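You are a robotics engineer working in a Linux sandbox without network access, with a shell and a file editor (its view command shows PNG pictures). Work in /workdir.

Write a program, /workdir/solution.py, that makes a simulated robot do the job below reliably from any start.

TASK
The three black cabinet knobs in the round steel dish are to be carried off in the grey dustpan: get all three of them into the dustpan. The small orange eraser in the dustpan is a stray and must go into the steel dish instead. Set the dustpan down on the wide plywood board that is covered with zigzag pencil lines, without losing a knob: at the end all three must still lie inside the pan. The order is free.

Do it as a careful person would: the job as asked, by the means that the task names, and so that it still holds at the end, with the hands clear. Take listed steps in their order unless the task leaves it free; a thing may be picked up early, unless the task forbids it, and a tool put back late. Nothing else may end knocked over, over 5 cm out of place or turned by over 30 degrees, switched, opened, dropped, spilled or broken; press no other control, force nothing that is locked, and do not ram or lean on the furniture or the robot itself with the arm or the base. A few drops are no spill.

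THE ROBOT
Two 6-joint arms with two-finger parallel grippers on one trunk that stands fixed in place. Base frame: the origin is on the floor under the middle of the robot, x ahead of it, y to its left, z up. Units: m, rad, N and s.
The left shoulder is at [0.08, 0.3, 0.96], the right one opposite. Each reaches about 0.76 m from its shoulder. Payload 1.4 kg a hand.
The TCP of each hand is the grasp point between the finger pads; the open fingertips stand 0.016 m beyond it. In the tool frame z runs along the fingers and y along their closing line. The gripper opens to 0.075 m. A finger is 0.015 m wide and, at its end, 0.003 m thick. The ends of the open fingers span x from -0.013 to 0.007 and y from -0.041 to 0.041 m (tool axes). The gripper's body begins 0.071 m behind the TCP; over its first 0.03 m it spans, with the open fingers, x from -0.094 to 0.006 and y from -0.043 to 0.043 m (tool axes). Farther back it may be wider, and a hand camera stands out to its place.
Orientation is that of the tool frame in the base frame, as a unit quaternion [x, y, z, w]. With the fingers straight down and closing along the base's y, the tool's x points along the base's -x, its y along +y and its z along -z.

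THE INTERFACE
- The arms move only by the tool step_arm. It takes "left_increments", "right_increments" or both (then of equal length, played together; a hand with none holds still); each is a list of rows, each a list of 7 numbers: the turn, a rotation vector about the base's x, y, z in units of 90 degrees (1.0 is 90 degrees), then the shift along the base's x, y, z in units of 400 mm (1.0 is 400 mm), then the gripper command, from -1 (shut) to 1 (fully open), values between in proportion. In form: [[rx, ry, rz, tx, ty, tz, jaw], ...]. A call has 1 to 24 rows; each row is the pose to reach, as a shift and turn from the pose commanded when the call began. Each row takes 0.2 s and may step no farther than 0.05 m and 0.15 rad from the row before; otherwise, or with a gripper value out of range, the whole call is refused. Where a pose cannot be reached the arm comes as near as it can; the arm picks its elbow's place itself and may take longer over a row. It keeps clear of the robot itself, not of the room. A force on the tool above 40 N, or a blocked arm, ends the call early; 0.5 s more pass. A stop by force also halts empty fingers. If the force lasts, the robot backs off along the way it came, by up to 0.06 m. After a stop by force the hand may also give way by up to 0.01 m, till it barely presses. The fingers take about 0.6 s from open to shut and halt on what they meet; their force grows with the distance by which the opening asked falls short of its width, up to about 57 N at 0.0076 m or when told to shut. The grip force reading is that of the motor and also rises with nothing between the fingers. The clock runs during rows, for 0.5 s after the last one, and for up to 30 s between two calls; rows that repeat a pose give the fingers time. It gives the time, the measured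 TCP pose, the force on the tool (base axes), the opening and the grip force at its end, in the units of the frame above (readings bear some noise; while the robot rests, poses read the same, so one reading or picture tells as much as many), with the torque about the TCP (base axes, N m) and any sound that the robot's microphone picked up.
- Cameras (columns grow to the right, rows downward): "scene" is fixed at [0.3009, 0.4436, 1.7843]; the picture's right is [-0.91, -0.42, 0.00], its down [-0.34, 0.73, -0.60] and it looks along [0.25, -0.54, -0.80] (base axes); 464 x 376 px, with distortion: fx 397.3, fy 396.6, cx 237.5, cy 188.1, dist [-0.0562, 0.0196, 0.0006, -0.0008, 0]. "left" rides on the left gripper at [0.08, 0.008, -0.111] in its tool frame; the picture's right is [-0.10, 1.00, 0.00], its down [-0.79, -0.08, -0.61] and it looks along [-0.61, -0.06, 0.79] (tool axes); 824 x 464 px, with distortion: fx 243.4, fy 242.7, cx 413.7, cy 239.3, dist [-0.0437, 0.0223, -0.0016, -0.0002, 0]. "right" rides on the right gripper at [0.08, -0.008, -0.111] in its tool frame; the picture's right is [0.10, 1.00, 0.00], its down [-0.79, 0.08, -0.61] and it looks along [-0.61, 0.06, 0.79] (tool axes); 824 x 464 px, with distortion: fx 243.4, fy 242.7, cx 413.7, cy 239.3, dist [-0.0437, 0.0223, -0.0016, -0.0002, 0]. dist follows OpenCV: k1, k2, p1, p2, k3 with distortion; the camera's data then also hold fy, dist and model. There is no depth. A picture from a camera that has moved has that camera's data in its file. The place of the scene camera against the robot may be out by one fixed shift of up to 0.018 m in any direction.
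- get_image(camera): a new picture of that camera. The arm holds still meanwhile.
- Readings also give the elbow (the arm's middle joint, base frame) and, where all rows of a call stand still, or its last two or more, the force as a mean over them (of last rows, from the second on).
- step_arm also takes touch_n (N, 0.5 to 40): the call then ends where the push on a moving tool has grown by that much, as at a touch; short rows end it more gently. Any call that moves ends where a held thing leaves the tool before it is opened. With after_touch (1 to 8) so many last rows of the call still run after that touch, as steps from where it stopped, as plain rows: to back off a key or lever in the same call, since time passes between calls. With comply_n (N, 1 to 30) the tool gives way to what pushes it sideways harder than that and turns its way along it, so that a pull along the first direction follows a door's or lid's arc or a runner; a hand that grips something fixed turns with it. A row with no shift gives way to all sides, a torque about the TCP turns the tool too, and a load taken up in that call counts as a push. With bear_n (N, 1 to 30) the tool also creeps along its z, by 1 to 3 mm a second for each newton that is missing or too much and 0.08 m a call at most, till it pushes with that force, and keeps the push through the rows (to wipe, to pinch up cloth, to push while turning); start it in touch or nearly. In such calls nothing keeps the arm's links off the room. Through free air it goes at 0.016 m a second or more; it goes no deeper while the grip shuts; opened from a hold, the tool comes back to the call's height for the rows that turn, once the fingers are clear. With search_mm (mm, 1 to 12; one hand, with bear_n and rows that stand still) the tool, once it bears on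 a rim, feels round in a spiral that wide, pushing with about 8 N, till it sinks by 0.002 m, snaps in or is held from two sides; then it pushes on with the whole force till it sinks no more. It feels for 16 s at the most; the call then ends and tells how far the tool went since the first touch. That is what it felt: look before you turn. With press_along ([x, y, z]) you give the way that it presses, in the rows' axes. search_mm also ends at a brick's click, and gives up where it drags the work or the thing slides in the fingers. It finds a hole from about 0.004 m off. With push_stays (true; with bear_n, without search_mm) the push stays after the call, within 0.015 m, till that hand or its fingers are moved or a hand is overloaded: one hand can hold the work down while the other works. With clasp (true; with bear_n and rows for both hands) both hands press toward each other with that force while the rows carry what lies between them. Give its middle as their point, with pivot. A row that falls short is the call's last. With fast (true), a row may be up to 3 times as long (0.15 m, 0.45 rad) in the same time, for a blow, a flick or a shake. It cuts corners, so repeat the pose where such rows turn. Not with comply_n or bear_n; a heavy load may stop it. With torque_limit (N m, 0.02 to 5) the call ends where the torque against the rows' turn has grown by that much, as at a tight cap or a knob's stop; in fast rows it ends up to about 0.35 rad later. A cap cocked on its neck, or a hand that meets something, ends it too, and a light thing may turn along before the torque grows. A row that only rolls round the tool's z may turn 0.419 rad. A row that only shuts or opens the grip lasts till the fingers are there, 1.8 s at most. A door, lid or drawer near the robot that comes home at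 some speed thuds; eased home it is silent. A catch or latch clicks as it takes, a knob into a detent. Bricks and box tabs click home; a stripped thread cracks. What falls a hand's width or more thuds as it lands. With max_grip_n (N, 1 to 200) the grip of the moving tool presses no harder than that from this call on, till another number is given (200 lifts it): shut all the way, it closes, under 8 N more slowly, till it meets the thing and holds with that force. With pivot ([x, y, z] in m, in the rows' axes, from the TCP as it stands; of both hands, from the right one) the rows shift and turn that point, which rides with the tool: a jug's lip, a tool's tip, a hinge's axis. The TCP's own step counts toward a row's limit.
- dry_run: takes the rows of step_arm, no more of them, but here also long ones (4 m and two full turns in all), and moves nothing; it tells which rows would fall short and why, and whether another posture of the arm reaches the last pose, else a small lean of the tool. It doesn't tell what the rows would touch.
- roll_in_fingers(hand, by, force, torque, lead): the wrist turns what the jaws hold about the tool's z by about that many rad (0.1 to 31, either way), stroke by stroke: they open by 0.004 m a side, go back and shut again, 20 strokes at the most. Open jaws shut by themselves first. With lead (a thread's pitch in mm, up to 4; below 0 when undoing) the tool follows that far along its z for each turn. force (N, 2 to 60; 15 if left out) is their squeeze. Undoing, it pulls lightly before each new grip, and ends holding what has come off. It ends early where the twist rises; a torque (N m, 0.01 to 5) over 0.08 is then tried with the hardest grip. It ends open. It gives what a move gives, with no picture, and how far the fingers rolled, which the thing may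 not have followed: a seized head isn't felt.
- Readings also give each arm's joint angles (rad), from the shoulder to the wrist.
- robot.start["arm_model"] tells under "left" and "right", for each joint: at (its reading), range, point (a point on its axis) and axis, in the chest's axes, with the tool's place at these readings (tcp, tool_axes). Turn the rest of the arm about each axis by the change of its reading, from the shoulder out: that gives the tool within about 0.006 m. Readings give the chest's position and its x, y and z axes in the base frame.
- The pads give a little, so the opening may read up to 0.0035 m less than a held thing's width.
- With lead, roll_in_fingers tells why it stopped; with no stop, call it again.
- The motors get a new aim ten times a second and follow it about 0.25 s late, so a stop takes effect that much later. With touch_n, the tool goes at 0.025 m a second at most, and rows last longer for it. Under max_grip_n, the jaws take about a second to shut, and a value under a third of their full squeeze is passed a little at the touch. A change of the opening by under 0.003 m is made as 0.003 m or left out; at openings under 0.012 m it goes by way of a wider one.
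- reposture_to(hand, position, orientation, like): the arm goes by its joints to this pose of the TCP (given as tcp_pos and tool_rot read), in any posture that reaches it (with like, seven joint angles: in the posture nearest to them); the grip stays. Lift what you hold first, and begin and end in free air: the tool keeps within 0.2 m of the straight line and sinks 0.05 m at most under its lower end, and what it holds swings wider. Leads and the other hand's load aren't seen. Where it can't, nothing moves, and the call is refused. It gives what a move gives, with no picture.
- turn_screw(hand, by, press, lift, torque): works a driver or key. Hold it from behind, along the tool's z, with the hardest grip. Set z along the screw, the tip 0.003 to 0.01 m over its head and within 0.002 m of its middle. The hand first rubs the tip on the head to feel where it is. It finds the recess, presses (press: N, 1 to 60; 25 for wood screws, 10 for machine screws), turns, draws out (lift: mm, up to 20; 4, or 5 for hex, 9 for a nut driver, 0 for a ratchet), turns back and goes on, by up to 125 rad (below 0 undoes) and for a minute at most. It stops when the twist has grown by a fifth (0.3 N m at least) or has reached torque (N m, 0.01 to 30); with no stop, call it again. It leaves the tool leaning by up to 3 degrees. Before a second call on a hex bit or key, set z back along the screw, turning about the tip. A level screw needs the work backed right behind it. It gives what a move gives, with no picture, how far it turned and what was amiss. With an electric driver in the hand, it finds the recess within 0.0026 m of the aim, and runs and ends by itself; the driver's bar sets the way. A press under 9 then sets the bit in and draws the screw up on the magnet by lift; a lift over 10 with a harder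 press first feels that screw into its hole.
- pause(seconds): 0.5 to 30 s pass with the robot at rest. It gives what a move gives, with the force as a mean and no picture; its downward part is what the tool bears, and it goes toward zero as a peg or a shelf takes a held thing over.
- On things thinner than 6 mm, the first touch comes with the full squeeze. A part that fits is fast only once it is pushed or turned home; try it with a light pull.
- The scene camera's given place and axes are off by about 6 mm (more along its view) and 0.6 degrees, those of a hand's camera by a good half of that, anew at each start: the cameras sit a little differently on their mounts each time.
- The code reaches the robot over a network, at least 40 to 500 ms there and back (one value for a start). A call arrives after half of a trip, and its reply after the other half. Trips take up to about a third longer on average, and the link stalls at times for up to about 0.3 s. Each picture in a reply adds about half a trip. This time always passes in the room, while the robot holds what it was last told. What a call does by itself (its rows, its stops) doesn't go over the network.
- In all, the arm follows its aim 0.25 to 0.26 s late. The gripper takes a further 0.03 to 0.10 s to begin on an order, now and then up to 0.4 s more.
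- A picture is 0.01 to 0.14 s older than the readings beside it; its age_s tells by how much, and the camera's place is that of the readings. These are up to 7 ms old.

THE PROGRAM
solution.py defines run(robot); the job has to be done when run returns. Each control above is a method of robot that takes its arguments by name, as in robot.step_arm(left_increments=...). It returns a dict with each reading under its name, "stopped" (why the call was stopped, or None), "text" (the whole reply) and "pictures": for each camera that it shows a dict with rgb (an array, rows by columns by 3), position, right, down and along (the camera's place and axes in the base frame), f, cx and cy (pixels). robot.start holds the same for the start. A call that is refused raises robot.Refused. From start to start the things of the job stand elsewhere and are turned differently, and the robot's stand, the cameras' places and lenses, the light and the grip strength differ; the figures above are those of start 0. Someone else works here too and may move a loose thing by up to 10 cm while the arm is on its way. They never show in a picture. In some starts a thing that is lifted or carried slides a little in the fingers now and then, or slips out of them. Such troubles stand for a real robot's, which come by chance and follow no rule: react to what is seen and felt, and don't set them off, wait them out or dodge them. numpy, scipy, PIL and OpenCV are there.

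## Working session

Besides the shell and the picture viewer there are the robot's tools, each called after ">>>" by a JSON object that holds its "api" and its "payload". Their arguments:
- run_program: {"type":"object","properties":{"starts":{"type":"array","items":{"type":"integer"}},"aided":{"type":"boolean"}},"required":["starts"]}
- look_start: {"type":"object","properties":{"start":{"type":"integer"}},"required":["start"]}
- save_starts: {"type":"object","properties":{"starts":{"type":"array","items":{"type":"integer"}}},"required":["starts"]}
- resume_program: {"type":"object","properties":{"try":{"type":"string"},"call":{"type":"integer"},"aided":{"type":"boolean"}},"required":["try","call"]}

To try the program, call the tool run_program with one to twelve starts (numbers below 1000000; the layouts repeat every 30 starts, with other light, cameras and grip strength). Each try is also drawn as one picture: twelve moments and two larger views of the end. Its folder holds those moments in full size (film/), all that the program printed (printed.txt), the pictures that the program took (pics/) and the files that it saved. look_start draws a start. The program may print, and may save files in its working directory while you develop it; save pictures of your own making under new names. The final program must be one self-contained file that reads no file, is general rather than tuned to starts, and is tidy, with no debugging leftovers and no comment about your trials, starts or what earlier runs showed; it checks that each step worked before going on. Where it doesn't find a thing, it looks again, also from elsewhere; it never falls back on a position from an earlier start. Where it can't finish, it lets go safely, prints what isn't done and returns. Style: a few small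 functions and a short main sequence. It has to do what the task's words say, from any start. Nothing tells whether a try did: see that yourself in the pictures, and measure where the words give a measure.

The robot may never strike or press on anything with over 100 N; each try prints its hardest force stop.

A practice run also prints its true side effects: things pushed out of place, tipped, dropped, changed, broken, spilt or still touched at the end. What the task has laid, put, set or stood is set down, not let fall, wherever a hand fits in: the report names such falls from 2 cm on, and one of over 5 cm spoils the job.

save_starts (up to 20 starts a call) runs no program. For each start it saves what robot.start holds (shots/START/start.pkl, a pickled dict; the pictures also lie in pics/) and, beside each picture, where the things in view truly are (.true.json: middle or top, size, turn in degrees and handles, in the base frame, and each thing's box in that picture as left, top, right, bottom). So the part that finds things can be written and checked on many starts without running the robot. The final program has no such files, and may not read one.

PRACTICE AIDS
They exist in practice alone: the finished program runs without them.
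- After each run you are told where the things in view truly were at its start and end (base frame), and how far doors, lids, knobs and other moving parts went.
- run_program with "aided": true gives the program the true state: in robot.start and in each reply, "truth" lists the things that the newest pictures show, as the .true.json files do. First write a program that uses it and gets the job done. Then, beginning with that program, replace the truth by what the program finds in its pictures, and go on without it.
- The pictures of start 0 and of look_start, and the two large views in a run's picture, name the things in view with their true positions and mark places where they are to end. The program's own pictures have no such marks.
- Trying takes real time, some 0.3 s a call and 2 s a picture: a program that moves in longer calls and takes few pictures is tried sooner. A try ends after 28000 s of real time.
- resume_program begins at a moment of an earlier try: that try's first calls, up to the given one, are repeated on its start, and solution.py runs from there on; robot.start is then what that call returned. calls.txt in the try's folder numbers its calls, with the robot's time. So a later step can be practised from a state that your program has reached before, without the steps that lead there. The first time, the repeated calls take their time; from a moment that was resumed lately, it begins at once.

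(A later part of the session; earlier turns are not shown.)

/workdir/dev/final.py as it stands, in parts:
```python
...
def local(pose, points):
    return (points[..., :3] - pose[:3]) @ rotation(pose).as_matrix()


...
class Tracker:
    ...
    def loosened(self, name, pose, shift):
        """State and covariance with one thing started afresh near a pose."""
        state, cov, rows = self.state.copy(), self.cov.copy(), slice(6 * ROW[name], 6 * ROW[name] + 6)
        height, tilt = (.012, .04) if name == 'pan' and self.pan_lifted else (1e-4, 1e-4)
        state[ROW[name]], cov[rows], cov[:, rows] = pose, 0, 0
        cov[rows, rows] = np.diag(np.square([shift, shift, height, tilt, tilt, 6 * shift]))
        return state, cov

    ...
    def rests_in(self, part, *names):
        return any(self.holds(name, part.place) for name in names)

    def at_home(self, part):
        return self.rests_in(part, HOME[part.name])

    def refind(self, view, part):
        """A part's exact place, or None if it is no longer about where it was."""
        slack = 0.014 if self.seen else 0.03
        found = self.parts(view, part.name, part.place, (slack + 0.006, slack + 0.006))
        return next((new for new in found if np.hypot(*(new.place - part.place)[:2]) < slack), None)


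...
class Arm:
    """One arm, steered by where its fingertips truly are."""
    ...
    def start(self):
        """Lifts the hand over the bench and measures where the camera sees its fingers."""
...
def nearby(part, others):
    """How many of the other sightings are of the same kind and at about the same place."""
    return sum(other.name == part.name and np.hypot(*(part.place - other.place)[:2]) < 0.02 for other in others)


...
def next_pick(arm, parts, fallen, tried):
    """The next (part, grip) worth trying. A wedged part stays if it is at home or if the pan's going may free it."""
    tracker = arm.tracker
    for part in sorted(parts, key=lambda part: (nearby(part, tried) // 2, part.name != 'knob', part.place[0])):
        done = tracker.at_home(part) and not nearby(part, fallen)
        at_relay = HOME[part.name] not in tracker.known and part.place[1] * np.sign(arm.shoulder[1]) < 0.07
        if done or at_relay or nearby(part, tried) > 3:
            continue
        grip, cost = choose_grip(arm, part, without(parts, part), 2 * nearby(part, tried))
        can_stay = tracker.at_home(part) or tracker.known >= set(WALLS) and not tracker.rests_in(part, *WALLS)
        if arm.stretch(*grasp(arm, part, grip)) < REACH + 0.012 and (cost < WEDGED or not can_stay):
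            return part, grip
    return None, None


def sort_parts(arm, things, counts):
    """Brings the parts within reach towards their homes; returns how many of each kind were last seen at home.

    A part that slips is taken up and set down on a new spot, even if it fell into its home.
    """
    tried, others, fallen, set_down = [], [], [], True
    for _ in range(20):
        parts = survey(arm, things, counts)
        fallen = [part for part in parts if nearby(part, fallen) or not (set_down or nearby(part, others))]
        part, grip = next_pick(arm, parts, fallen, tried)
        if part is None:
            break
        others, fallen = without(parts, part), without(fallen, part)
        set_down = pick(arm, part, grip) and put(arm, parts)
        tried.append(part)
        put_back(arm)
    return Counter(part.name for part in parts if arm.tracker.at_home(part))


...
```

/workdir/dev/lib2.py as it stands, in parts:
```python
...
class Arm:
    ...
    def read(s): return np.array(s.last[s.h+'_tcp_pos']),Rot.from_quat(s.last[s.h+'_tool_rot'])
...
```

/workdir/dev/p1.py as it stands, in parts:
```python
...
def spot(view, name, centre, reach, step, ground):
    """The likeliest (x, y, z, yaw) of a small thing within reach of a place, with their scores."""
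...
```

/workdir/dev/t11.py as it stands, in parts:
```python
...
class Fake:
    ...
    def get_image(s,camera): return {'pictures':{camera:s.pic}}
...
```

```bash
cd /workdir; cat > dev/ends.py <<'E'
import glob,sys,cv2,numpy as np
ims=[]
for d in sorted(glob.glob(f'/workdir/runs/{sys.argv[1]}_start*')):
    f=sorted(glob.glob(d+'/film/*.png')); im=cv2.imread(d+'/film.png')[400:600,995:1245]
    im=cv2.resize(im,None,fx=1.5,fy=1.5,interpolation=cv2.INTER_CUBIC); cv2.putText(im,d[-3:],(4,16),0,.6,(255,255,255),2); ims.append(im)
while len(ims)%4: ims.append(0*ims[0])
cv2.imwrite('/workdir/dev/z.png',np.vstack([np.hstack(ims[k:k+4]) for k in range(0,len(ims),4)]))
E
python dev/ends.py 025; cat runs/025_start*/printed.txt | wc -c; python - <<'E'
import numpy as np
# (pan floor x, y, turn), knobs, board middle, eraser, dish: the reported end places
R={228:((.597,-.352,163),[(.642,-.358),(.604,-.406),(.585,-.358)],(.612,-.352),(.571,.238),(.565,.24)),
229:((.56,-.26,162),[(.557,-.311),(.602,-.274),(.507,-.298)],(.575,-.259),(.571,.291),(.565,.29)),
230:((.575,-.326,162),[(.605,-.318),(.575,-.366),(.52,-.364)],(.591,-.326),(.567,.239),(.565,.24)),
231:((.653,-.26,162),[(.609,-.285),(.647,-.248),(.637,-.203)],(.669,-.257),(.613,.289),(.615,.29)),
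232:((.618,-.397,162),[(.634,-.393),(.608,-.444),(.575,-.404)],(.635,-.395),(.567,.237),(.565,.24)),
233:((.643,-.362,162),[(.661,-.345),(.627,-.388),(.587,-.427)],(.657,-.358),(.568,.239),(.565,.24)),
234:((.619,-.331,162),[(.574,-.366),(.613,-.328),(.596,-.282)],(.634,-.328),(.613,.29),(.615,.29)),
235:((.551,-.376,162),[(.504,-.408),(.555,-.367),(.529,-.319)],(.567,-.372),(.566,.185),(.565,.19)),
236:((.559,-.281,161),[(.588,-.282),(.551,-.32),(.5,-.322)],(.57,-.277),(.57,.238),(.565,.24)),
237:((.618,-.34,162),[(.651,-.341),(.621,-.382),(.565,-.377)],(.634,-.341),(.57,.237),(.565,.24)),
238:((.642,-.352,162),[(.668,-.339),(.624,-.389),(.619,-.334)],(.654,-.349),(.569,.239),(.565,.24)),
239:((.62,-.31,162),[(.578,-.33),(.619,-.296),(.602,-.25)],(.637,-.309),(.567,.188),(.565,.19))}
for k,(p,K,b,e,d) in R.items():
    a=np.radians(p[2]-180); L=(np.array(K)-p[:2])@np.array([[np.cos(a),-np.sin(a)],[np.sin(a),np.cos(a)]])
    print(k,'knobs max |x|,|y| mm',(abs(L).max(0)*1e3).round(),'pan-board',round(1e3*np.hypot(*np.subtract(p[:2],b))),'eraser-dish',round(1e3*np.hypot(*np.subtract(e,d))))
E
```

```text
0
228 knobs max |x|,|y| mm [45. 50.] pan-board 15 eraser-dish 6
229 knobs max |x|,|y| mm [44. 53.] pan-board 15 eraser-dish 6
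230 knobs max |x|,|y| mm [41. 53.] pan-board 16 eraser-dish 2
231 knobs max |x|,|y| mm [34. 49.] pan-board 16 eraser-dish 2
232 knobs max |x|,|y| mm [39. 48.] pan-board 17 eraser-dish 4
233 knobs max |x|,|y| mm [33. 79.] pan-board 15 eraser-dish 3
234 knobs max |x|,|y| mm [37. 47.] pan-board 15 eraser-dish 2
235 knobs max |x|,|y| mm [39. 47.] pan-board 16 eraser-dish 5
236 knobs max |x|,|y| mm [42. 58.] pan-board 12 eraser-dish 5
237 knobs max |x|,|y| mm [39. 52.] pan-board 16 eraser-dish 6
238 knobs max |x|,|y| mm [27. 41.] pan-board 12 eraser-dish 4
239 knobs max |x|,|y| mm [36. 52.] pan-board 17 eraser-dish 3
```

View /workdir/dev/z.png

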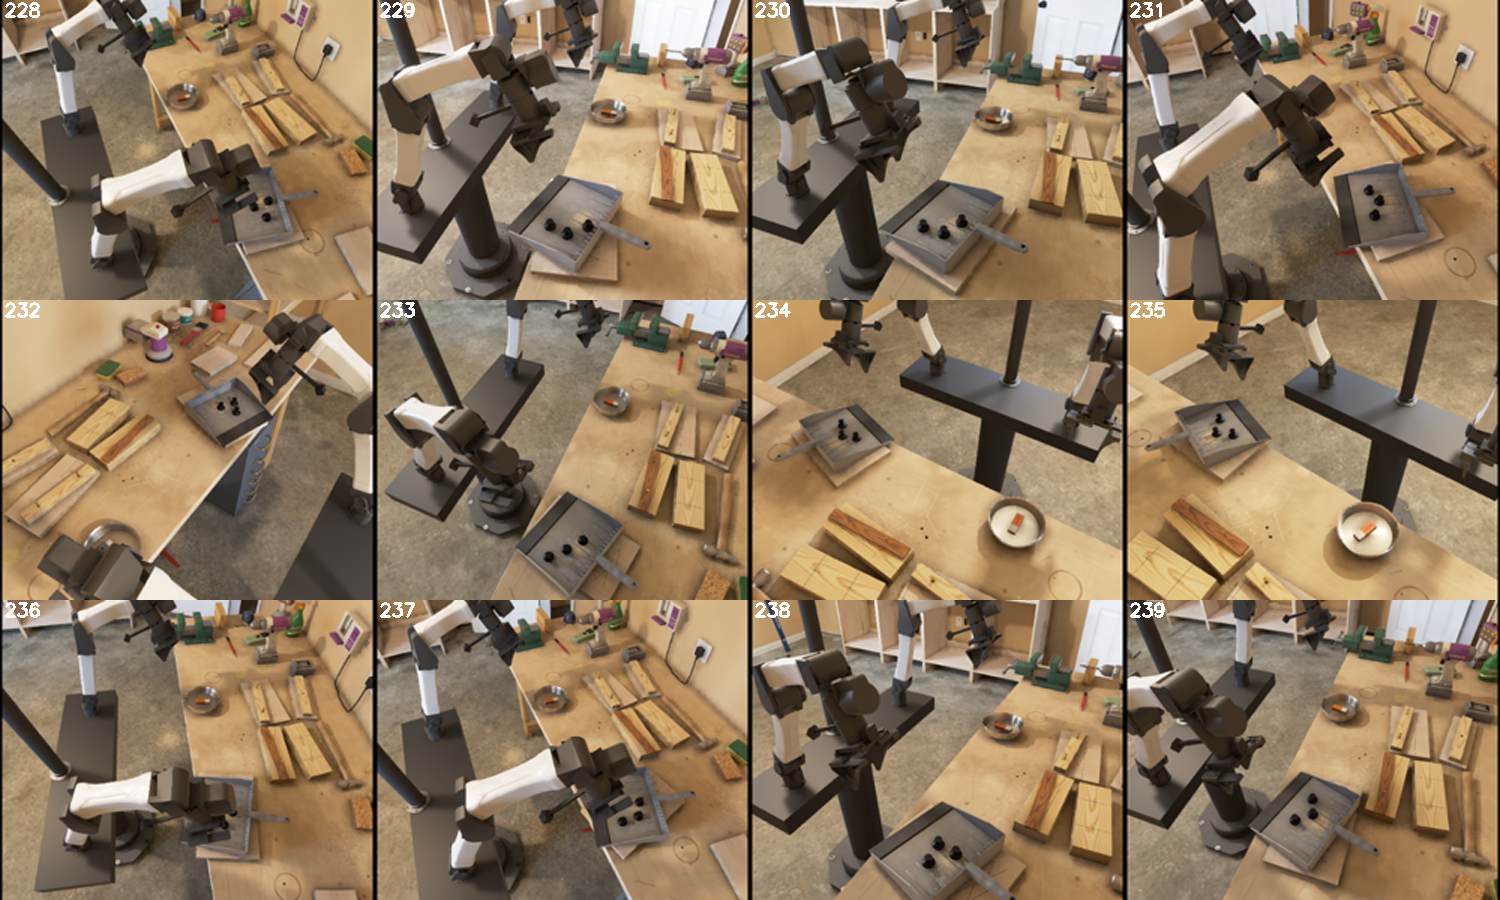

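>>> {"api": "run_program", "payload": {"starts": [240,241,243,245,246,248,250,252,253,255,256,257]}}

```text
start 240: the program ran to its end; ended at 187 s after 178 calls; force stops 0; side effects: none; picture: runs/026_start240/film.png
truly, at the start (base frame, m): cabinet knob middle [0.54, 0.265, 0.926], turned 0.0 degrees; dustpan middle [0.598, 0.03, 0.932], turned -180.0 degrees; cabinet knob middle [0.54, 0.215, 0.926], turned 0.0 degrees; eraser middle [0.6, 0.1, 0.909], turned 0.0 degrees; steel parts dish middle [0.565, 0.24, 0.921], turned 0.0 degrees; cabinet knob middle [0.59, 0.24, 0.926], turned 0.0 degrees; dustpan top [0.56, 0.03, 0.905], turned -180.0 degrees; penciled shelf panel middle [0.598, -0.389, 0.909], turned -70.0 degrees; second nail middle [0.798, -0.134, 0.958], slid to 0.0 (shut 0.0, open 0.026)
truly, at the end (base frame, m): cabinet knob middle [0.612, -0.384, 0.934], turned -6.0 degrees; dustpan middle [0.62, -0.404, 0.95], turned 162.0 degrees; cabinet knob middle [0.583, -0.43, 0.934], turned -92.0 degrees; eraser middle [0.569, 0.237, 0.92], turned -5.0 degrees; steel parts dish middle [0.565, 0.24, 0.921], turned 0.0 degrees; cabinet knob middle [0.526, -0.437, 0.935], turned -47.0 degrees; dustpan top [0.584, -0.393, 0.923], turned 162.0 degrees; penciled shelf panel middle [0.598, -0.389, 0.909], turned -70.0 degrees; vise jaw middle [0.526, 0.75, 0.961], slid to 0.05 (shut 0.0, open 0.08)
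truly, parts that move: second nail slides from 0 (shut) to 26 (open) mm: 0 at the start, 0 to 0 on the way, 0 at the end; second cleat screw slides from 0 (shut) to 24 (open) mm: 0 at the start, 0 to 0 on the way, 0 at the end; first cleat screw slides from 0 (shut) to 24 (open) mm: 0 at the start, 0 to 0 on the way, 0 at the end; first nail slides from 0 (shut) to 26 (open) mm: 0 at the start, 0 to 0 on the way, 0 at the end; cordless drill chuck turns from 0 (shut) to 360 (open) degrees: 0 at the start, 0 to 0 on the way, 0 at the end; cordless drill trigger slides from 0 (shut) to 8 (open) mm: -0 at the start, -0 to -0 on the way, -0 at the end; vise jaw slides from 0 (shut) to 80 (open) mm: 50 at the start, 50 to 50 on the way, 50 at the end

start 241: the program ran to its end; ended at 210 s after 171 calls; force stops 0; side effects: none; picture: runs/026_start241/film.png
truly, at the start (base frame, m): cabinet knob middle [0.54, 0.215, 0.926], turned 0.0 degrees; dustpan middle [0.598, -0.02, 0.932], turned -180.0 degrees; cabinet knob middle [0.54, 0.165, 0.926], turned 0.0 degrees; eraser middle [0.6, 0.05, 0.909], turned 0.0 degrees; steel parts dish middle [0.565, 0.19, 0.921], turned 0.0 degrees; cabinet knob middle [0.59, 0.19, 0.926], turned 0.0 degrees; dustpan top [0.56, -0.02, 0.905], turned -180.0 degrees; penciled shelf panel middle [0.583, -0.418, 0.909], turned 95.0 degrees; vise handle middle [0.417, 0.7, 0.946], turned to -0.0 degrees (shut 0.0, open 360.0); second nail middle [0.798, -0.184, 0.958], slid to 0.0 (shut 0.0, open 0.026); vise jaw middle [0.526, 0.7, 0.961], slid to 0.05 (shut 0.0, open 0.08); trim strip middle [0.795, -0.124, 0.941], turned -87.0 degrees; first cleat screw middle [0.825, 0.223, 0.945], slid to 0.0 (shut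 0.0, open 0.024); pine batten middle [0.807, -0.12, 0.919], turned -94.0 degrees; cleat middle [0.819, 0.153, 0.927], turned -95.0 degrees
truly, at the end (base frame, m): cabinet knob middle [0.578, -0.414, 0.934], turned -4.0 degrees; dustpan middle [0.602, -0.429, 0.95], turned 163.0 degrees; cabinet knob middle [0.528, -0.451, 0.934], turned -90.0 degrees; eraser middle [0.569, 0.186, 0.92], turned -13.0 degrees; steel parts dish middle [0.565, 0.19, 0.921], turned 0.0 degrees; cabinet knob middle [0.533, -0.385, 0.935], turned -39.0 degrees; dustpan top [0.566, -0.418, 0.923], turned 163.0 degrees; penciled shelf panel middle [0.583, -0.418, 0.909], turned 95.0 degrees; vise handle middle [0.417, 0.7, 0.946], turned to -0.0 degrees (shut 0.0, open 360.0); vise jaw middle [0.526, 0.7, 0.961], slid to 0.05 (shut 0.0, open 0.08); cordless drill chuck middle [0.848, 0.46, 1.102], turned to 0.0 degrees (shut 0.0, open 360.0)
truly, parts that move: vise handle turns from 0 (shut) to 360 (open) degrees: -0 at the start, -0 to -0 on the way, -0 at the end; second nail slides from 0 (shut) to 26 (open) mm: 0 at the start, 0 to 0 on the way, 0 at the end; vise jaw slides from 0 (shut) to 80 (open) mm: 50 at the start, 50 to 50 on the way, 50 at the end; first cleat screw slides from 0 (shut) to 24 (open) mm: 0 at the start, 0 to 0 on the way, 0 at the end; second cleat screw slides from 0 (shut) to 24 (open) mm: 0 at the start, 0 to 0 on the way, 0 at the end; first nail slides from 0 (shut) to 26 (open) mm: 0 at the start, 0 to 0 on the way, 0 at the end; cordless drill chuck turns from 0 (shut) to 360 (open) degrees: 0 at the start, 0 to 0 on the way, 0 at the end; cordless drill trigger slides from 0 (shut) to 8 (open) mm: -0 at the start, -0 to -0 on the way, -0 at the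 end

start 243: the program ran to its end; ended at 214 s after 188 calls; force stops 0; side effects: none; picture: runs/026_start243/film.png
truly, at the start (base frame, m): cabinet knob middle [0.59, 0.315, 0.926], turned 0.0 degrees; dustpan middle [0.648, 0.08, 0.932], turned -180.0 degrees; cabinet knob middle [0.59, 0.265, 0.926], turned 0.0 degrees; eraser middle [0.65, 0.15, 0.909], turned 0.0 degrees; steel parts dish middle [0.615, 0.29, 0.921], turned 0.0 degrees; cabinet knob middle [0.64, 0.29, 0.926], turned 0.0 degrees; dustpan top [0.61, 0.08, 0.905], turned -180.0 degrees; penciled shelf panel middle [0.634, -0.272, 0.909], turned 91.0 degrees
truly, at the end (base frame, m): cabinet knob middle [0.575, -0.296, 0.935], turned -34.0 degrees; dustpan middle [0.656, -0.283, 0.95], turned 162.0 degrees; cabinet knob middle [0.623, -0.263, 0.934], turned -69.0 degrees; eraser middle [0.618, 0.29, 0.92], turned -1.0 degrees; steel parts dish middle [0.615, 0.29, 0.921], turned 0.0 degrees; cabinet knob middle [0.595, -0.22, 0.935], turned -36.0 degrees; dustpan top [0.62, -0.272, 0.923], turned 162.0 degrees; penciled shelf panel middle [0.634, -0.272, 0.909], turned 91.0 degrees
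truly, parts that move: second cleat screw slides from 0 (shut) to 24 (open) mm: 0 at the start, 0 to 0 on the way, 0 at the end; first cleat screw slides from 0 (shut) to 24 (open) mm: 0 at the start, 0 to 0 on the way, 0 at the end; cordless drill chuck turns from 0 (shut) to 360 (open) degrees: 0 at the start, 0 to 0 on the way, 0 at the end; first nail slides from 0 (shut) to 26 (open) mm: 0 at the start, 0 to 0 on the way, 0 at the end; second nail slides from 0 (shut) to 26 (open) mm: 0 at the start, 0 to 0 on the way, 0 at the end; cordless drill trigger slides from 0 (shut) to 8 (open) mm: -0 at the start, -0 to -0 on the way, -0 at the end
The knob slipped out of the fingers.

start 245: the program ran to its end; ended at 205 s after 176 calls; force stops 0; side effects: none; picture: runs/026_start245/film.png
truly, at the start (base frame, m): cabinet knob middle [0.59, 0.315, 0.926], turned 0.0 degrees; dustpan middle [0.648, 0.08, 0.932], turned -180.0 degrees; cabinet knob middle [0.59, 0.265, 0.926], turned 0.0 degrees; eraser middle [0.65, 0.15, 0.909], turned 0.0 degrees; steel parts dish middle [0.615, 0.29, 0.921], turned 0.0 degrees; cabinet knob middle [0.64, 0.29, 0.926], turned 0.0 degrees; dustpan top [0.61, 0.08, 0.905], turned -180.0 degrees; penciled shelf panel middle [0.643, -0.218, 0.909], turned -85.0 degrees
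truly, at the end (base frame, m): cabinet knob middle [0.637, -0.197, 0.934], turned -6.0 degrees; dustpan middle [0.667, -0.229, 0.95], turned 162.0 degrees; cabinet knob middle [0.596, -0.256, 0.934], turned -76.0 degrees; eraser middle [0.618, 0.289, 0.92], turned -1.0 degrees; steel parts dish middle [0.615, 0.29, 0.921], turned 0.0 degrees; cabinet knob middle [0.61, -0.155, 0.935], turned -38.0 degrees; dustpan top [0.631, -0.217, 0.923], turned 162.0 degrees; penciled shelf panel middle [0.643, -0.218, 0.909], turned -85.0 degrees
truly, parts that move: first cleat screw slides from 0 (shut) to 24 (open) mm: 0 at the start, 0 to 0 on the way, 0 at the end; second cleat screw slides from 0 (shut) to 24 (open) mm: 0 at the start, 0 to 0 on the way, 0 at the end; first nail slides from 0 (shut) to 26 (open) mm: 0 at the start, 0 to 0 on the way, 0 at the end; second nail slides from 0 (shut) to 26 (open) mm: 0 at the start, 0 to 0 on the way, 0 at the end; cordless drill chuck turns from 0 (shut) to 360 (open) degrees: 0 at the start, 0 to 0 on the way, 0 at the end; cordless drill trigger slides from 0 (shut) to 8 (open) mm: -0 at the start, -0 to -0 on the way, -0 at the end

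start 246: the program ran to its end; ended at 206 s after 200 calls; force stops 0; side effects: none; picture: runs/026_start246/film.png
truly, at the start (base frame, m): cabinet knob middle [0.54, 0.315, 0.926], turned 0.0 degrees; dustpan middle [0.598, 0.08, 0.932], turned -180.0 degrees; cabinet knob middle [0.54, 0.265, 0.926], turned 0.0 degrees; eraser middle [0.6, 0.15, 0.909], turned 0.0 degrees; steel parts dish middle [0.565, 0.29, 0.921], turned 0.0 degrees; cabinet knob middle [0.59, 0.29, 0.926], turned 0.0 degrees; dustpan top [0.56, 0.08, 0.905], turned -180.0 degrees; penciled shelf panel middle [0.605, -0.318, 0.909], turned -76.0 degrees; cleat middle [0.819, 0.253, 0.927], turned -95.0 degrees; first cleat screw middle [0.825, 0.323, 0.945], slid to 0.0 (shut 0.0, open 0.024); second cleat screw middle [0.812, 0.184, 0.945], slid to 0.0 (shut 0.0, open 0.024); shelf end middle [0.844, 0.26, 0.909], turned -84.0 degrees
truly, at the end (base frame, m): cabinet knob middle [0.632, -0.319, 0.934], turned 5.0 degrees; dustpan middle [0.624, -0.327, 0.95], turned 164.0 degrees; cabinet knob middle [0.606, -0.363, 0.934], turned -72.0 degrees; eraser middle [0.575, 0.288, 0.92], turned -1.0 degrees; steel parts dish middle [0.565, 0.29, 0.921], turned 0.0 degrees; cabinet knob middle [0.557, -0.363, 0.934], turned -44.0 degrees; dustpan top [0.588, -0.316, 0.923], turned 164.0 degrees; penciled shelf panel middle [0.605, -0.318, 0.909], turned -76.0 degrees; first cleat screw middle [0.825, 0.323, 0.945], slid to 0.0 (shut 0.0, open 0.024)
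truly, parts that move: first cleat screw slides from 0 (shut) to 24 (open) mm: 0 at the start, 0 to 0 on the way, 0 at the end; second cleat screw slides from 0 (shut) to 24 (open) mm: 0 at the start, 0 to 0 on the way, 0 at the end; first nail slides from 0 (shut) to 26 (open) mm: 0 at the start, 0 to 0 on the way, 0 at the end; second nail slides from 0 (shut) to 26 (open) mm: 0 at the start, 0 to 0 on the way, 0 at the end; cordless drill chuck turns from 0 (shut) to 360 (open) degrees: 0 at the start, 0 to 0 on the way, 0 at the end
The pan slipped out of the fingers.

start 248: the program ran to its end; ended at 186 s after 167 calls; force stops 0; side effects: none; picture: runs/026_start248/film.png
truly, at the start (base frame, m): cabinet knob middle [0.54, 0.315, 0.926], turned 0.0 degrees; dustpan middle [0.598, 0.08, 0.932], turned -180.0 degrees; cabinet knob middle [0.54, 0.265, 0.926], turned 0.0 degrees; eraser middle [0.6, 0.15, 0.909], turned 0.0 degrees; steel parts dish middle [0.565, 0.29, 0.921], turned 0.0 degrees; cabinet knob middle [0.59, 0.29, 0.926], turned 0.0 degrees; dustpan top [0.56, 0.08, 0.905], turned -180.0 degrees; penciled shelf panel middle [0.58, -0.324, 0.909], turned -78.0 degrees; vise handle middle [0.417, 0.8, 0.946], turned to -0.0 degrees (shut 0.0, open 360.0); vise jaw middle [0.526, 0.8, 0.961], slid to 0.05 (shut 0.0, open 0.08)
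truly, at the end (base frame, m): cabinet knob middle [0.578, -0.374, 0.934], turned -4.0 degrees; dustpan middle [0.601, -0.337, 0.95], turned 163.0 degrees; cabinet knob middle [0.61, -0.329, 0.934], turned -69.0 degrees; eraser middle [0.571, 0.286, 0.92], turned -2.0 degrees; steel parts dish middle [0.565, 0.29, 0.921], turned 0.0 degrees; cabinet knob middle [0.525, -0.366, 0.934], turned -46.0 degrees; dustpan top [0.565, -0.325, 0.923], turned 163.0 degrees; penciled shelf panel middle [0.58, -0.324, 0.909], turned -78.0 degrees
truly, parts that move: vise handle turns from 0 (shut) to 360 (open) degrees: -0 at the start, -0 to -0 on the way, -0 at the end; vise jaw slides from 0 (shut) to 80 (open) mm: 50 at the start, 50 to 50 on the way, 50 at the end; second cleat screw slides from 0 (shut) to 24 (open) mm: 0 at the start, 0 to 0 on the way, 0 at the end; first nail slides from 0 (shut) to 26 (open) mm: 0 at the start, 0 to 0 on the way, 0 at the end; first cleat screw slides from 0 (shut) to 24 (open) mm: 0 at the start, 0 to 0 on the way, 0 at the end; second nail slides from 0 (shut) to 26 (open) mm: 0 at the start, 0 to 0 on the way, 0 at the end; cordless drill chuck turns from 0 (shut) to 360 (open) degrees: 0 at the start, 0 to 0 on the way, 0 at the end; cordless drill trigger slides from 0 (shut) to 8 (open) mm: -0 at the start, -0 to -0 on the way, -0 at the end

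start 250: the program ran to its end; ended at 203 s after 199 calls; force stops 0; side effects: none; picture: runs/026_start250/film.png
truly, at the start (base frame, m): cabinet knob middle [0.54, 0.215, 0.926], turned 0.0 degrees; dustpan middle [0.598, -0.02, 0.932], turned -180.0 degrees; cabinet knob middle [0.54, 0.165, 0.926], turned 0.0 degrees; eraser middle [0.6, 0.05, 0.909], turned 0.0 degrees; steel parts dish middle [0.565, 0.19, 0.921], turned 0.0 degrees; cabinet knob middle [0.59, 0.19, 0.926], turned 0.0 degrees; dustpan top [0.56, -0.02, 0.905], turned -180.0 degrees; penciled shelf panel middle [0.572, -0.438, 0.909], turned 85.0 degrees; vise handle middle [0.417, 0.7, 0.946], turned to -0.0 degrees (shut 0.0, open 360.0); second nail middle [0.798, -0.184, 0.958], slid to 0.0 (shut 0.0, open 0.026); vise jaw middle [0.526, 0.7, 0.961], slid to 0.05 (shut 0.0, open 0.08); first cleat screw middle [0.825, 0.223, 0.945], slid to 0.0 (shut 0.0, open 0.024); trim strip middle [0.795, -0.124, 0.941], turned -87.0 degrees; cleat middle [0.819, 0.153, 0.927], turned -95.0 degrees
truly, at the end (base frame, m): cabinet knob middle [0.556, -0.425, 0.934], turned -5.0 degrees; dustpan middle [0.593, -0.45, 0.95], turned 163.0 degrees; cabinet knob middle [0.468, -0.455, 0.935], turned -7.0 degrees; eraser middle [0.567, 0.186, 0.92], turned -12.0 degrees; steel parts dish middle [0.565, 0.19, 0.921], turned 0.0 degrees; cabinet knob middle [0.534, -0.368, 0.935], turned -33.0 degrees; dustpan top [0.556, -0.439, 0.923], turned 163.0 degrees; penciled shelf panel middle [0.572, -0.438, 0.909], turned 85.0 degrees; vise handle middle [0.417, 0.7, 0.946], turned to -0.0 degrees (shut 0.0, open 360.0); vise jaw middle [0.526, 0.7, 0.961], slid to 0.05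 (shut 0.0, open 0.08); cordless drill chuck middle [0.848, 0.46, 1.102], turned to 0.0 degrees (shut 0.0, open 360.0)
truly, parts that move: vise handle turns from 0 (shut) to 360 (open) degrees: -0 at the start, -0 to -0 on the way, -0 at the end; second nail slides from 0 (shut) to 26 (open) mm: 0 at the start, 0 to 0 on the way, 0 at the end; vise jaw slides from 0 (shut) to 80 (open) mm: 50 at the start, 50 to 50 on the way, 50 at the end; first cleat screw slides from 0 (shut) to 24 (open) mm: 0 at the start, 0 to 0 on the way, 0 at the end; second cleat screw slides from 0 (shut) to 24 (open) mm: 0 at the start, 0 to 0 on the way, 0 at the end; first nail slides from 0 (shut) to 26 (open) mm: 0 at the start, 0 to 0 on the way, 0 at the end; cordless drill chuck turns from 0 (shut) to 360 (open) degrees: 0 at the start, 0 to 0 on the way, 0 at the end; cordless drill trigger slides from 0 (shut) to 8 (open) mm: -0 at the start, -0 to -0 on the way, -0 at the end
The knob slipped out of the fingers.
The pan slipped out of the fingers.

start 252: the program ran to its end; ended at 180 s after 175 calls; force stops 0; side effects: none; picture: runs/026_start252/film.png
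truly, at the start (base frame, m): cabinet knob middle [0.54, 0.265, 0.926], turned 0.0 degrees; dustpan middle [0.598, 0.03, 0.932], turned -180.0 degrees; cabinet knob middle [0.54, 0.215, 0.926], turned 0.0 degrees; eraser middle [0.6, 0.1, 0.909], turned 0.0 degrees; steel parts dish middle [0.565, 0.24, 0.921], turned 0.0 degrees; cabinet knob middle [0.59, 0.24, 0.926], turned 0.0 degrees; dustpan top [0.56, 0.03, 0.905], turned -180.0 degrees; penciled shelf panel middle [0.58, -0.299, 0.909], turned -86.0 degrees; second nail middle [0.798, -0.134, 0.958], slid to 0.0 (shut 0.0, open 0.026)
truly, at the end (base frame, m): cabinet knob middle [0.603, -0.29, 0.934], turned 4.0 degrees; dustpan middle [0.6, -0.31, 0.95], turned 162.0 degrees; cabinet knob middle [0.556, -0.337, 0.934], turned -82.0 degrees; eraser middle [0.569, 0.237, 0.92], turned -7.0 degrees; steel parts dish middle [0.565, 0.24, 0.921], turned 0.0 degrees; cabinet knob middle [0.509, -0.36, 0.934], turned -48.0 degrees; dustpan top [0.564, -0.298, 0.923], turned 162.0 degrees; penciled shelf panel middle [0.58, -0.299, 0.909], turned -86.0 degrees; vise jaw middle [0.526, 0.75, 0.961], slid to 0.05 (shut 0.0, open 0.08)
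truly, parts that move: second nail slides from 0 (shut) to 26 (open) mm: 0 at the start, 0 to 0 on the way, 0 at the end; second cleat screw slides from 0 (shut) to 24 (open) mm: 0 at the start, 0 to 0 on the way, 0 at the end; first cleat screw slides from 0 (shut) to 24 (open) mm: 0 at the start, 0 to 0 on the way, 0 at the end; first nail slides from 0 (shut) to 26 (open) mm: 0 at the start, 0 to 0 on the way, 0 at the end; cordless drill chuck turns from 0 (shut) to 360 (open) degrees: 0 at the start, 0 to 0 on the way, 0 at the end; vise jaw slides from 0 (shut) to 80 (open) mm: 50 at the start, 50 to 50 on the way, 50 at the end

start 253: the program ran to its end; ended at 174 s after 172 calls; force stops 0; side effects: none; picture: runs/026_start253/film.png
truly, at the start (base frame, m): cabinet knob middle [0.54, 0.265, 0.926], turned 0.0 degrees; dustpan middle [0.598, 0.03, 0.932], turned -180.0 degrees; cabinet knob middle [0.54, 0.215, 0.926], turned 0.0 degrees; eraser middle [0.6, 0.1, 0.909], turned 0.0 degrees; steel parts dish middle [0.565, 0.24, 0.921], turned 0.0 degrees; cabinet knob middle [0.59, 0.24, 0.926], turned 0.0 degrees; dustpan top [0.56, 0.03, 0.905], turned -180.0 degrees; penciled shelf panel middle [0.61, -0.276, 0.909], turned -87.0 degrees; second nail middle [0.798, -0.134, 0.958], slid to 0.0 (shut 0.0, open 0.026)
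truly, at the end (base frame, m): cabinet knob middle [0.634, -0.267, 0.934], turned 3.0 degrees; dustpan middle [0.629, -0.288, 0.95], turned 162.0 degrees; cabinet knob middle [0.598, -0.317, 0.934], turned -81.0 degrees; eraser middle [0.57, 0.236, 0.92], turned -6.0 degrees; steel parts dish middle [0.565, 0.24, 0.921], turned 0.0 degrees; cabinet knob middle [0.562, -0.331, 0.934], turned -46.0 degrees; dustpan top [0.593, -0.276, 0.923], turned 162.0 degrees; penciled shelf panel middle [0.61, -0.276, 0.909], turned -87.0 degrees; vise jaw middle [0.526, 0.75, 0.961], slid to 0.05 (shut 0.0, open 0.08)
truly, parts that move: second nail slides from 0 (shut) to 26 (open) mm: 0 at the start, 0 to 0 on the way, 0 at the end; second cleat screw slides from 0 (shut) to 24 (open) mm: 0 at the start, 0 to 0 on the way, 0 at the end; first cleat screw slides from 0 (shut) to 24 (open) mm: 0 at the start, 0 to 0 on the way, 0 at the end; first nail slides from 0 (shut) to 26 (open) mm: 0 at the start, 0 to 0 on the way, 0 at the end; cordless drill chuck turns from 0 (shut) to 360 (open) degrees: 0 at the start, 0 to 0 on the way, 0 at the end; cordless drill trigger slides from 0 (shut) to 8 (open) mm: -0 at the start, -0 to -0 on the way, -0 at the end; vise handle turns from 0 (shut) to 360 (open) degrees: -0 at the start, -0 to -0 on the way, -0 at the end; vise jaw slides from 0 (shut) to 80 (open) mm: 50 at the start, 50 to 50 on the way, 50 at the end

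start 255: the program ran to its end; ended at 217 s after 169 calls; force stops 0; side effects: none; picture: runs/026_start255/film.png
truly, at the start (base frame, m): cabinet knob middle [0.54, 0.215, 0.926], turned 0.0 degrees; dustpan middle [0.598, -0.02, 0.932], turned -180.0 degrees; cabinet knob middle [0.54, 0.165, 0.926], turned 0.0 degrees; eraser middle [0.6, 0.05, 0.909], turned 0.0 degrees; steel parts dish middle [0.565, 0.19, 0.921], turned 0.0 degrees; cabinet knob middle [0.59, 0.19, 0.926], turned 0.0 degrees; dustpan top [0.56, -0.02, 0.905], turned -180.0 degrees; penciled shelf panel middle [0.684, -0.413, 0.909], turned 2.0 degrees; second nail middle [0.798, -0.184, 0.958], slid to 0.0 (shut 0.0, open 0.026); vise jaw middle [0.526, 0.7, 0.961], slid to 0.05 (shut 0.0, open 0.08); first cleat screw middle [0.825, 0.223, 0.945], slid to 0.0 (shut 0.0, open 0.024); trim strip middle [0.795, -0.124, 0.941], turned -87.0 degrees; cleat middle [0.819, 0.153, 0.927], turned -95.0 degrees; pine batten middle [0.807, -0.12, 0.919], turned -94.0 degrees
truly, at the end (base frame, m): cabinet knob middle [0.639, -0.44, 0.934], turned -10.0 degrees; dustpan middle [0.702, -0.427, 0.95], turned 162.0 degrees; cabinet knob middle [0.7, -0.407, 0.934], turned -75.0 degrees; eraser middle [0.572, 0.185, 0.92], turned -11.0 degrees; steel parts dish middle [0.565, 0.19, 0.921], turned 0.0 degrees; cabinet knob middle [0.645, -0.376, 0.934], turned -43.0 degrees; dustpan top [0.666, -0.416, 0.923], turned 162.0 degrees; penciled shelf panel middle [0.684, -0.413, 0.909], turned 2.0 degrees; vise jaw middle [0.526, 0.7, 0.961], slid to 0.05 (shut 0.0, open 0.08); cordless drill chuck middle [0.848, 0.46, 1.102], turned to 0.0 degrees (shut 0.0, open 360.0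); trim strip middle [0.795, -0.124, 0.941], turned -87.0 degrees
truly, parts that move: second nail slides from 0 (shut) to 26 (open) mm: 0 at the start, 0 to 0 on the way, 0 at the end; vise jaw slides from 0 (shut) to 80 (open) mm: 50 at the start, 50 to 50 on the way, 50 at the end; first cleat screw slides from 0 (shut) to 24 (open) mm: 0 at the start, 0 to 0 on the way, 0 at the end; second cleat screw slides from 0 (shut) to 24 (open) mm: 0 at the start, 0 to 0 on the way, 0 at the end; first nail slides from 0 (shut) to 26 (open) mm: 0 at the start, 0 to 0 on the way, 0 at the end; cordless drill chuck turns from 0 (shut) to 360 (open) degrees: 0 at the start, 0 to 0 on the way, 0 at the end; cordless drill trigger slides from 0 (shut) to 8 (open) mm: -0 at the start, -0 to -0 on the way, -0 at the end

start 256: the program ran to its end; ended at 187 s after 177 calls; force stops 0; side effects: none; picture: runs/026_start256/film.png
truly, at the start (base frame, m): cabinet knob middle [0.54, 0.215, 0.926], turned 0.0 degrees; dustpan middle [0.598, -0.02, 0.932], turned -180.0 degrees; cabinet knob middle [0.54, 0.165, 0.926], turned 0.0 degrees; eraser middle [0.6, 0.05, 0.909], turned 0.0 degrees; steel parts dish middle [0.565, 0.19, 0.921], turned 0.0 degrees; cabinet knob middle [0.59, 0.19, 0.926], turned 0.0 degrees; dustpan top [0.56, -0.02, 0.905], turned -180.0 degrees; penciled shelf panel middle [0.569, -0.368, 0.909], turned 97.0 degrees; vise jaw middle [0.526, 0.7, 0.961], slid to 0.05 (shut 0.0, open 0.08); first cleat screw middle [0.825, 0.223, 0.945], slid to 0.0 (shut 0.0, open 0.024); cleat middle [0.819, 0.153, 0.927], turned -95.0 degrees
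truly, at the end (base frame, m): cabinet knob middle [0.516, -0.398, 0.934], turned -12.0 degrees; dustpan middle [0.593, -0.382, 0.95], turned 162.0 degrees; cabinet knob middle [0.579, -0.354, 0.934], turned -74.0 degrees; eraser middle [0.575, 0.185, 0.92], turned -13.0 degrees; steel parts dish middle [0.565, 0.19, 0.921], turned 0.0 degrees; cabinet knob middle [0.524, -0.336, 0.935], turned -40.0 degrees; dustpan top [0.556, -0.37, 0.923], turned 162.0 degrees; penciled shelf panel middle [0.569, -0.368, 0.909], turned 97.0 degrees; vise jaw middle [0.526, 0.7, 0.961], slid to 0.05 (shut 0.0, open 0.08); cordless drill chuck middle [0.848, 0.46, 1.102], turned to 0.0 degrees (shut 0.0, open 360.0); first cleat screw middle [0.825, 0.223, 0.945], slid to 0.0 (shut 0.0, open 0.024)
truly, parts that move: vise jaw slides from 0 (shut) to 80 (open) mm: 50 at the start, 50 to 50 on the way, 50 at the end; first cleat screw slides from 0 (shut) to 24 (open) mm: 0 at the start, 0 to 0 on the way, 0 at the end; second cleat screw slides from 0 (shut) to 24 (open) mm: 0 at the start, 0 to 0 on the way, 0 at the end; first nail slides from 0 (shut) to 26 (open) mm: 0 at the start, 0 to 0 on the way, 0 at the end; second nail slides from 0 (shut) to 26 (open) mm: 0 at the start, 0 to 0 on the way, 0 at the end; cordless drill chuck turns from 0 (shut) to 360 (open) degrees: 0 at the start, 0 to 0 on the way, 0 at the end; cordless drill trigger slides from 0 (shut) to 8 (open) mm: -0 at the start, -0 to -0 on the way, -0 at the end

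start 257: the program ran to its end; ended at 214 s after 187 calls; force stops 0; side effects: none; picture: runs/026_start257/film.png
truly, at the start (base frame, m): cabinet knob middle [0.54, 0.265, 0.926], turned 0.0 degrees; dustpan middle [0.598, 0.03, 0.932], turned -180.0 degrees; cabinet knob middle [0.54, 0.215, 0.926], turned 0.0 degrees; eraser middle [0.6, 0.1, 0.909], turned 0.0 degrees; steel parts dish middle [0.565, 0.24, 0.921], turned 0.0 degrees; cabinet knob middle [0.59, 0.24, 0.926], turned 0.0 degrees; dustpan top [0.56, 0.03, 0.905], turned -180.0 degrees; penciled shelf panel middle [0.627, -0.342, 0.909], turned -88.0 degrees; second nail middle [0.798, -0.134, 0.958], slid to 0.0 (shut 0.0, open 0.026)
truly, at the end (base frame, m): cabinet knob middle [0.61, -0.364, 0.934], turned -9.0 degrees; dustpan middle [0.647, -0.353, 0.95], turned 162.0 degrees; cabinet knob middle [0.566, -0.389, 0.934], turned -45.0 degrees; eraser middle [0.572, 0.237, 0.92], turned -8.0 degrees; steel parts dish middle [0.565, 0.24, 0.921], turned 0.0 degrees; cabinet knob middle [0.611, -0.31, 0.934], turned -37.0 degrees; dustpan top [0.611, -0.341, 0.923], turned 162.0 degrees; penciled shelf panel middle [0.627, -0.342, 0.909], turned -88.0 degrees; vise jaw middle [0.526, 0.75, 0.961], slid to 0.05 (shut 0.0, open 0.08)
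truly, parts that move: second nail slides from 0 (shut) to 26 (open) mm: 0 at the start, 0 to 0 on the way, 0 at the end; second cleat screw slides from 0 (shut) to 24 (open) mm: 0 at the start, 0 to 0 on the way, 0 at the end; cordless drill chuck turns from 0 (shut) to 360 (open) degrees: 0 at the start, 0 to 0 on the way, 0 at the end; first cleat screw slides from 0 (shut) to 24 (open) mm: 0 at the start, 0 to 0 on the way, 0 at the end; first nail slides from 0 (shut) to 26 (open) mm: 0 at the start, 0 to 0 on the way, 0 at the end; cordless drill trigger slides from 0 (shut) to 8 (open) mm: -0 at the start, -0 to -0 on the way, -0 at the end; vise jaw slides from 0 (shut) to 80 (open) mm: 50 at the start, 50 to 50 on the way, 50 at the end
```

```bash
cd /workdir
ls runs/026_start250/pics/*.png | sed 's/.*\///' | tr '\n' ' ' | tail -c 420; echo; grep -n -i "held\|left the" runs/026_start250/calls.txt | cut -c1-160; tail -3 runs/026_start250/calls.txt | cut -c1-160; python - <<'E'
import glob,cv2,numpy as np
F=sorted(glob.glob('/workdir/runs/026_start250/pics/*_right.png'))
R=[f for f in F if not f.split('/')[-1].startswith('00')]
pick=[R[0],R[len(R)//2-2],R[len(R)//2],R[-1]]
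print([p[-13:] for p in pick])
ims=[cv2.imread(p)[:260,170:760] for p in pick]
cv2.imwrite('/workdir/dev/z.png',np.vstack([np.hstack(ims[:2]),np.hstack(ims[2:])]))
E
```

```text
g 070_left.png 078_left.png 080_left.png 082_left.png 097_left.png 099_left.png 101_left.png 113_left.png 118_left.png 120_left.png 136_left.png 139_left.png 141_left.png 149_left.png 153_left.png 168_left.png 171_right.png 174_right.png 176_right.png 187_right.png 189_right.png 191_right.png 200_right.png 202_right.png 205_right.png 207_right.png 209_right.png 211_right.png 213_right.png 226_right.png 228_right.png 
197 202.4 s get_image
198 203.3 s step_arm
199 203.3 s get_image
['171_right.png', '191_right.png', '202_right.png', '228_right.png']
```

View /workdir/dev/z.png

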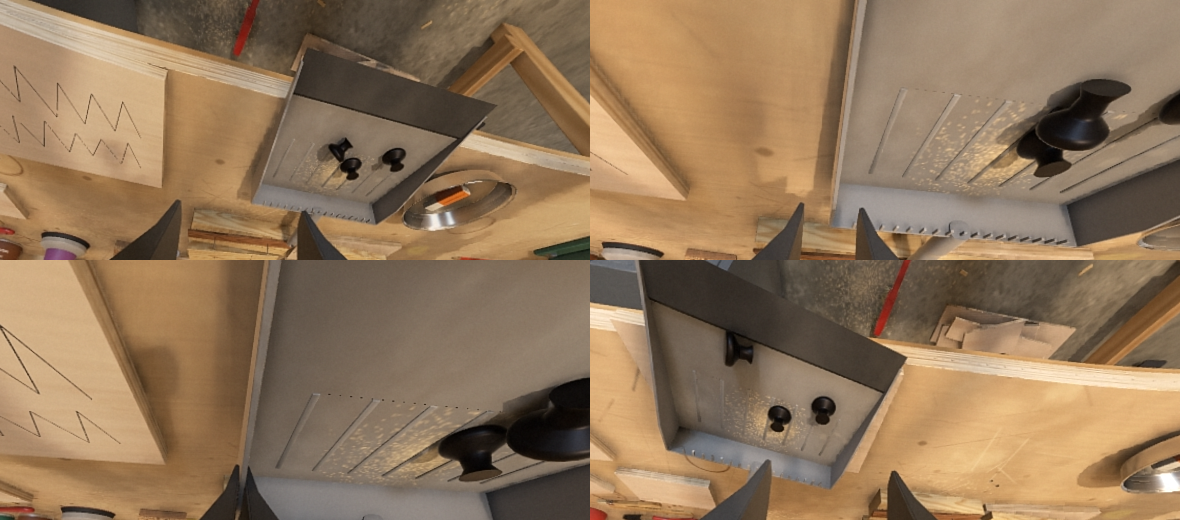

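```bash
cd /workdir; python - <<'E'
s=open('dev/final.py').read()
s=s.replace('''    def refind(self, view, part):''','''    def at_lip(self, part):
        return self.rests_in(part, 'pan') and local(self['pan'], part.place)[0] < -0.062

    def refind(self, view, part):''')
s=s.replace("done = tracker.at_home(part) and not nearby(part, fallen)\n","done = tracker.at_home(part) and not nearby(part, fallen) and not tracker.at_lip(part)\n")
s=s.replace("    A part that slips is taken up and set down on a new spot, even if it fell into its home.\n","    A part that has slipped into its home, or lies at the pan's lip, is taken up again and set down on a new spot.\n")
open('dev/final.py','w').write(s)
E
diff dev/final_v9.py dev/final.py; awk 'length>120' dev/final.py
cat > dev/lip.py <<'E'

# experiment: resume after the pan is delivered
def _run(robot):
    robot.start.setdefault('pictures', {})
    for h in ('left', 'right'): robot.start['pictures'][h] = robot.get_image(camera=h)['pictures'][h]
    right = Arm(robot, 'right'); right.start(); t = right.tracker
    t.state, t.cov = t.loosened('board', np.array([.572, -.438, .9, 0, 0, 1.48]), .008); t.pan_lifted = True
    t.state, t.cov = t.loosened('pan', np.array([.556, -.439, .918, 0, 0, -.3]), .008); t.known = {'pan', 'board'}
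    right.lookouts = sorted(right.lookouts, key=lambda l: np.hypot(*(l[:2] - t['pan'][:2])))
    print(sort_parts(right, ['pan'], {'knob': 3, 'eraser': 0}))
E
cat dev/final.py dev/wrap.py dev/lip.py > solution.py
```

```text
507a508,510
>     def at_lip(self, part):
>         return self.rests_in(part, 'pan') and local(self['pan'], part.place)[0] < -0.062
> 
886c889
<         done = tracker.at_home(part) and not nearby(part, fallen)
---
>         done = tracker.at_home(part) and not nearby(part, fallen) and not tracker.at_lip(part)
900c903
<     A part that slips is taken up and set down on a new spot, even if it fell into its home.
---
>     A part that has slipped into its home, or lies at the pan's lip, is taken up again and set down on a new spot.
```

>>> {"api": "resume_program", "payload": {"try": "026_start250", "call": 198, "aided": true}}

```text
start 250: the program ran to its end; ended at 242 s after 43 calls; force stops 0; side effects: none; picture: runs/027_start250/film.png
truly, at the start (base frame, m): cabinet knob middle [0.54, 0.215, 0.926], turned 0.0 degrees; dustpan middle [0.598, -0.02, 0.932], turned -180.0 degrees; cabinet knob middle [0.54, 0.165, 0.926], turned 0.0 degrees; eraser middle [0.6, 0.05, 0.909], turned 0.0 degrees; steel parts dish middle [0.565, 0.19, 0.921], turned 0.0 degrees; cabinet knob middle [0.59, 0.19, 0.926], turned 0.0 degrees; dustpan top [0.56, -0.02, 0.905], turned -180.0 degrees; penciled shelf panel middle [0.572, -0.438, 0.909], turned 85.0 degrees; vise handle middle [0.417, 0.7, 0.946], turned to -0.0 degrees (shut 0.0, open 360.0); second nail middle [0.798, -0.184, 0.958], slid to 0.0 (shut 0.0, open 0.026); vise jaw middle [0.526, 0.7, 0.961], slid to 0.05 (shut 0.0, open 0.08); first cleat screw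 middle [0.825, 0.223, 0.945], slid to 0.0 (shut 0.0, open 0.024); trim strip middle [0.795, -0.124, 0.941], turned -87.0 degrees; cleat middle [0.819, 0.153, 0.927], turned -95.0 degrees
truly, at the end (base frame, m): cabinet knob middle [0.555, -0.426, 0.934], turned -5.0 degrees; dustpan middle [0.592, -0.451, 0.95], turned 163.0 degrees; cabinet knob middle [0.585, -0.497, 0.934], turned -5.0 degrees; eraser middle [0.567, 0.186, 0.92], turned -12.0 degrees; steel parts dish middle [0.565, 0.19, 0.921], turned 0.0 degrees; cabinet knob middle [0.534, -0.369, 0.935], turned -33.0 degrees; dustpan top [0.556, -0.44, 0.923], turned 163.0 degrees; penciled shelf panel middle [0.572, -0.438, 0.909], turned 85.0 degrees; trim strip middle [0.795, -0.124, 0.941], turned -87.0 degrees; vise handle middle [0.417, 0.7, 0.946], turned to -0.0 degrees (shut 0.0, open 360.0); vise jaw middle [0.526, 0.7, 0.961], slid to 0.05 (shut 0.0, open 0.08); pine batten middle [0.807, -0.12, 0.919], turned -94.0 degrees; cordless drill chuck middle [0.848, 0.46, 1.102], turned to 0.0 degrees (shut 0.0, open 360.0)
truly, parts that move: vise handle turns from 0 (shut) to 360 (open) degrees: -0 at the start, -0 to -0 on the way, -0 at the end; second nail slides from 0 (shut) to 26 (open) mm: 0 at the start, 0 to 0 on the way, 0 at the end; vise jaw slides from 0 (shut) to 80 (open) mm: 50 at the start, 50 to 50 on the way, 50 at the end; first cleat screw slides from 0 (shut) to 24 (open) mm: 0 at the start, 0 to 0 on the way, 0 at the end; second cleat screw slides from 0 (shut) to 24 (open) mm: 0 at the start, 0 to 0 on the way, 0 at the end; first nail slides from 0 (shut) to 26 (open) mm: 0 at the start, 0 to 0 on the way, 0 at the end; cordless drill chuck turns from 0 (shut) to 360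 (open) degrees: 0 at the start, 0 to 0 on the way, 0 at the end
Counter({'knob': 2})
calls 41 real 54s lost 0 picks 1 backs 0 searches 0 far 1
```

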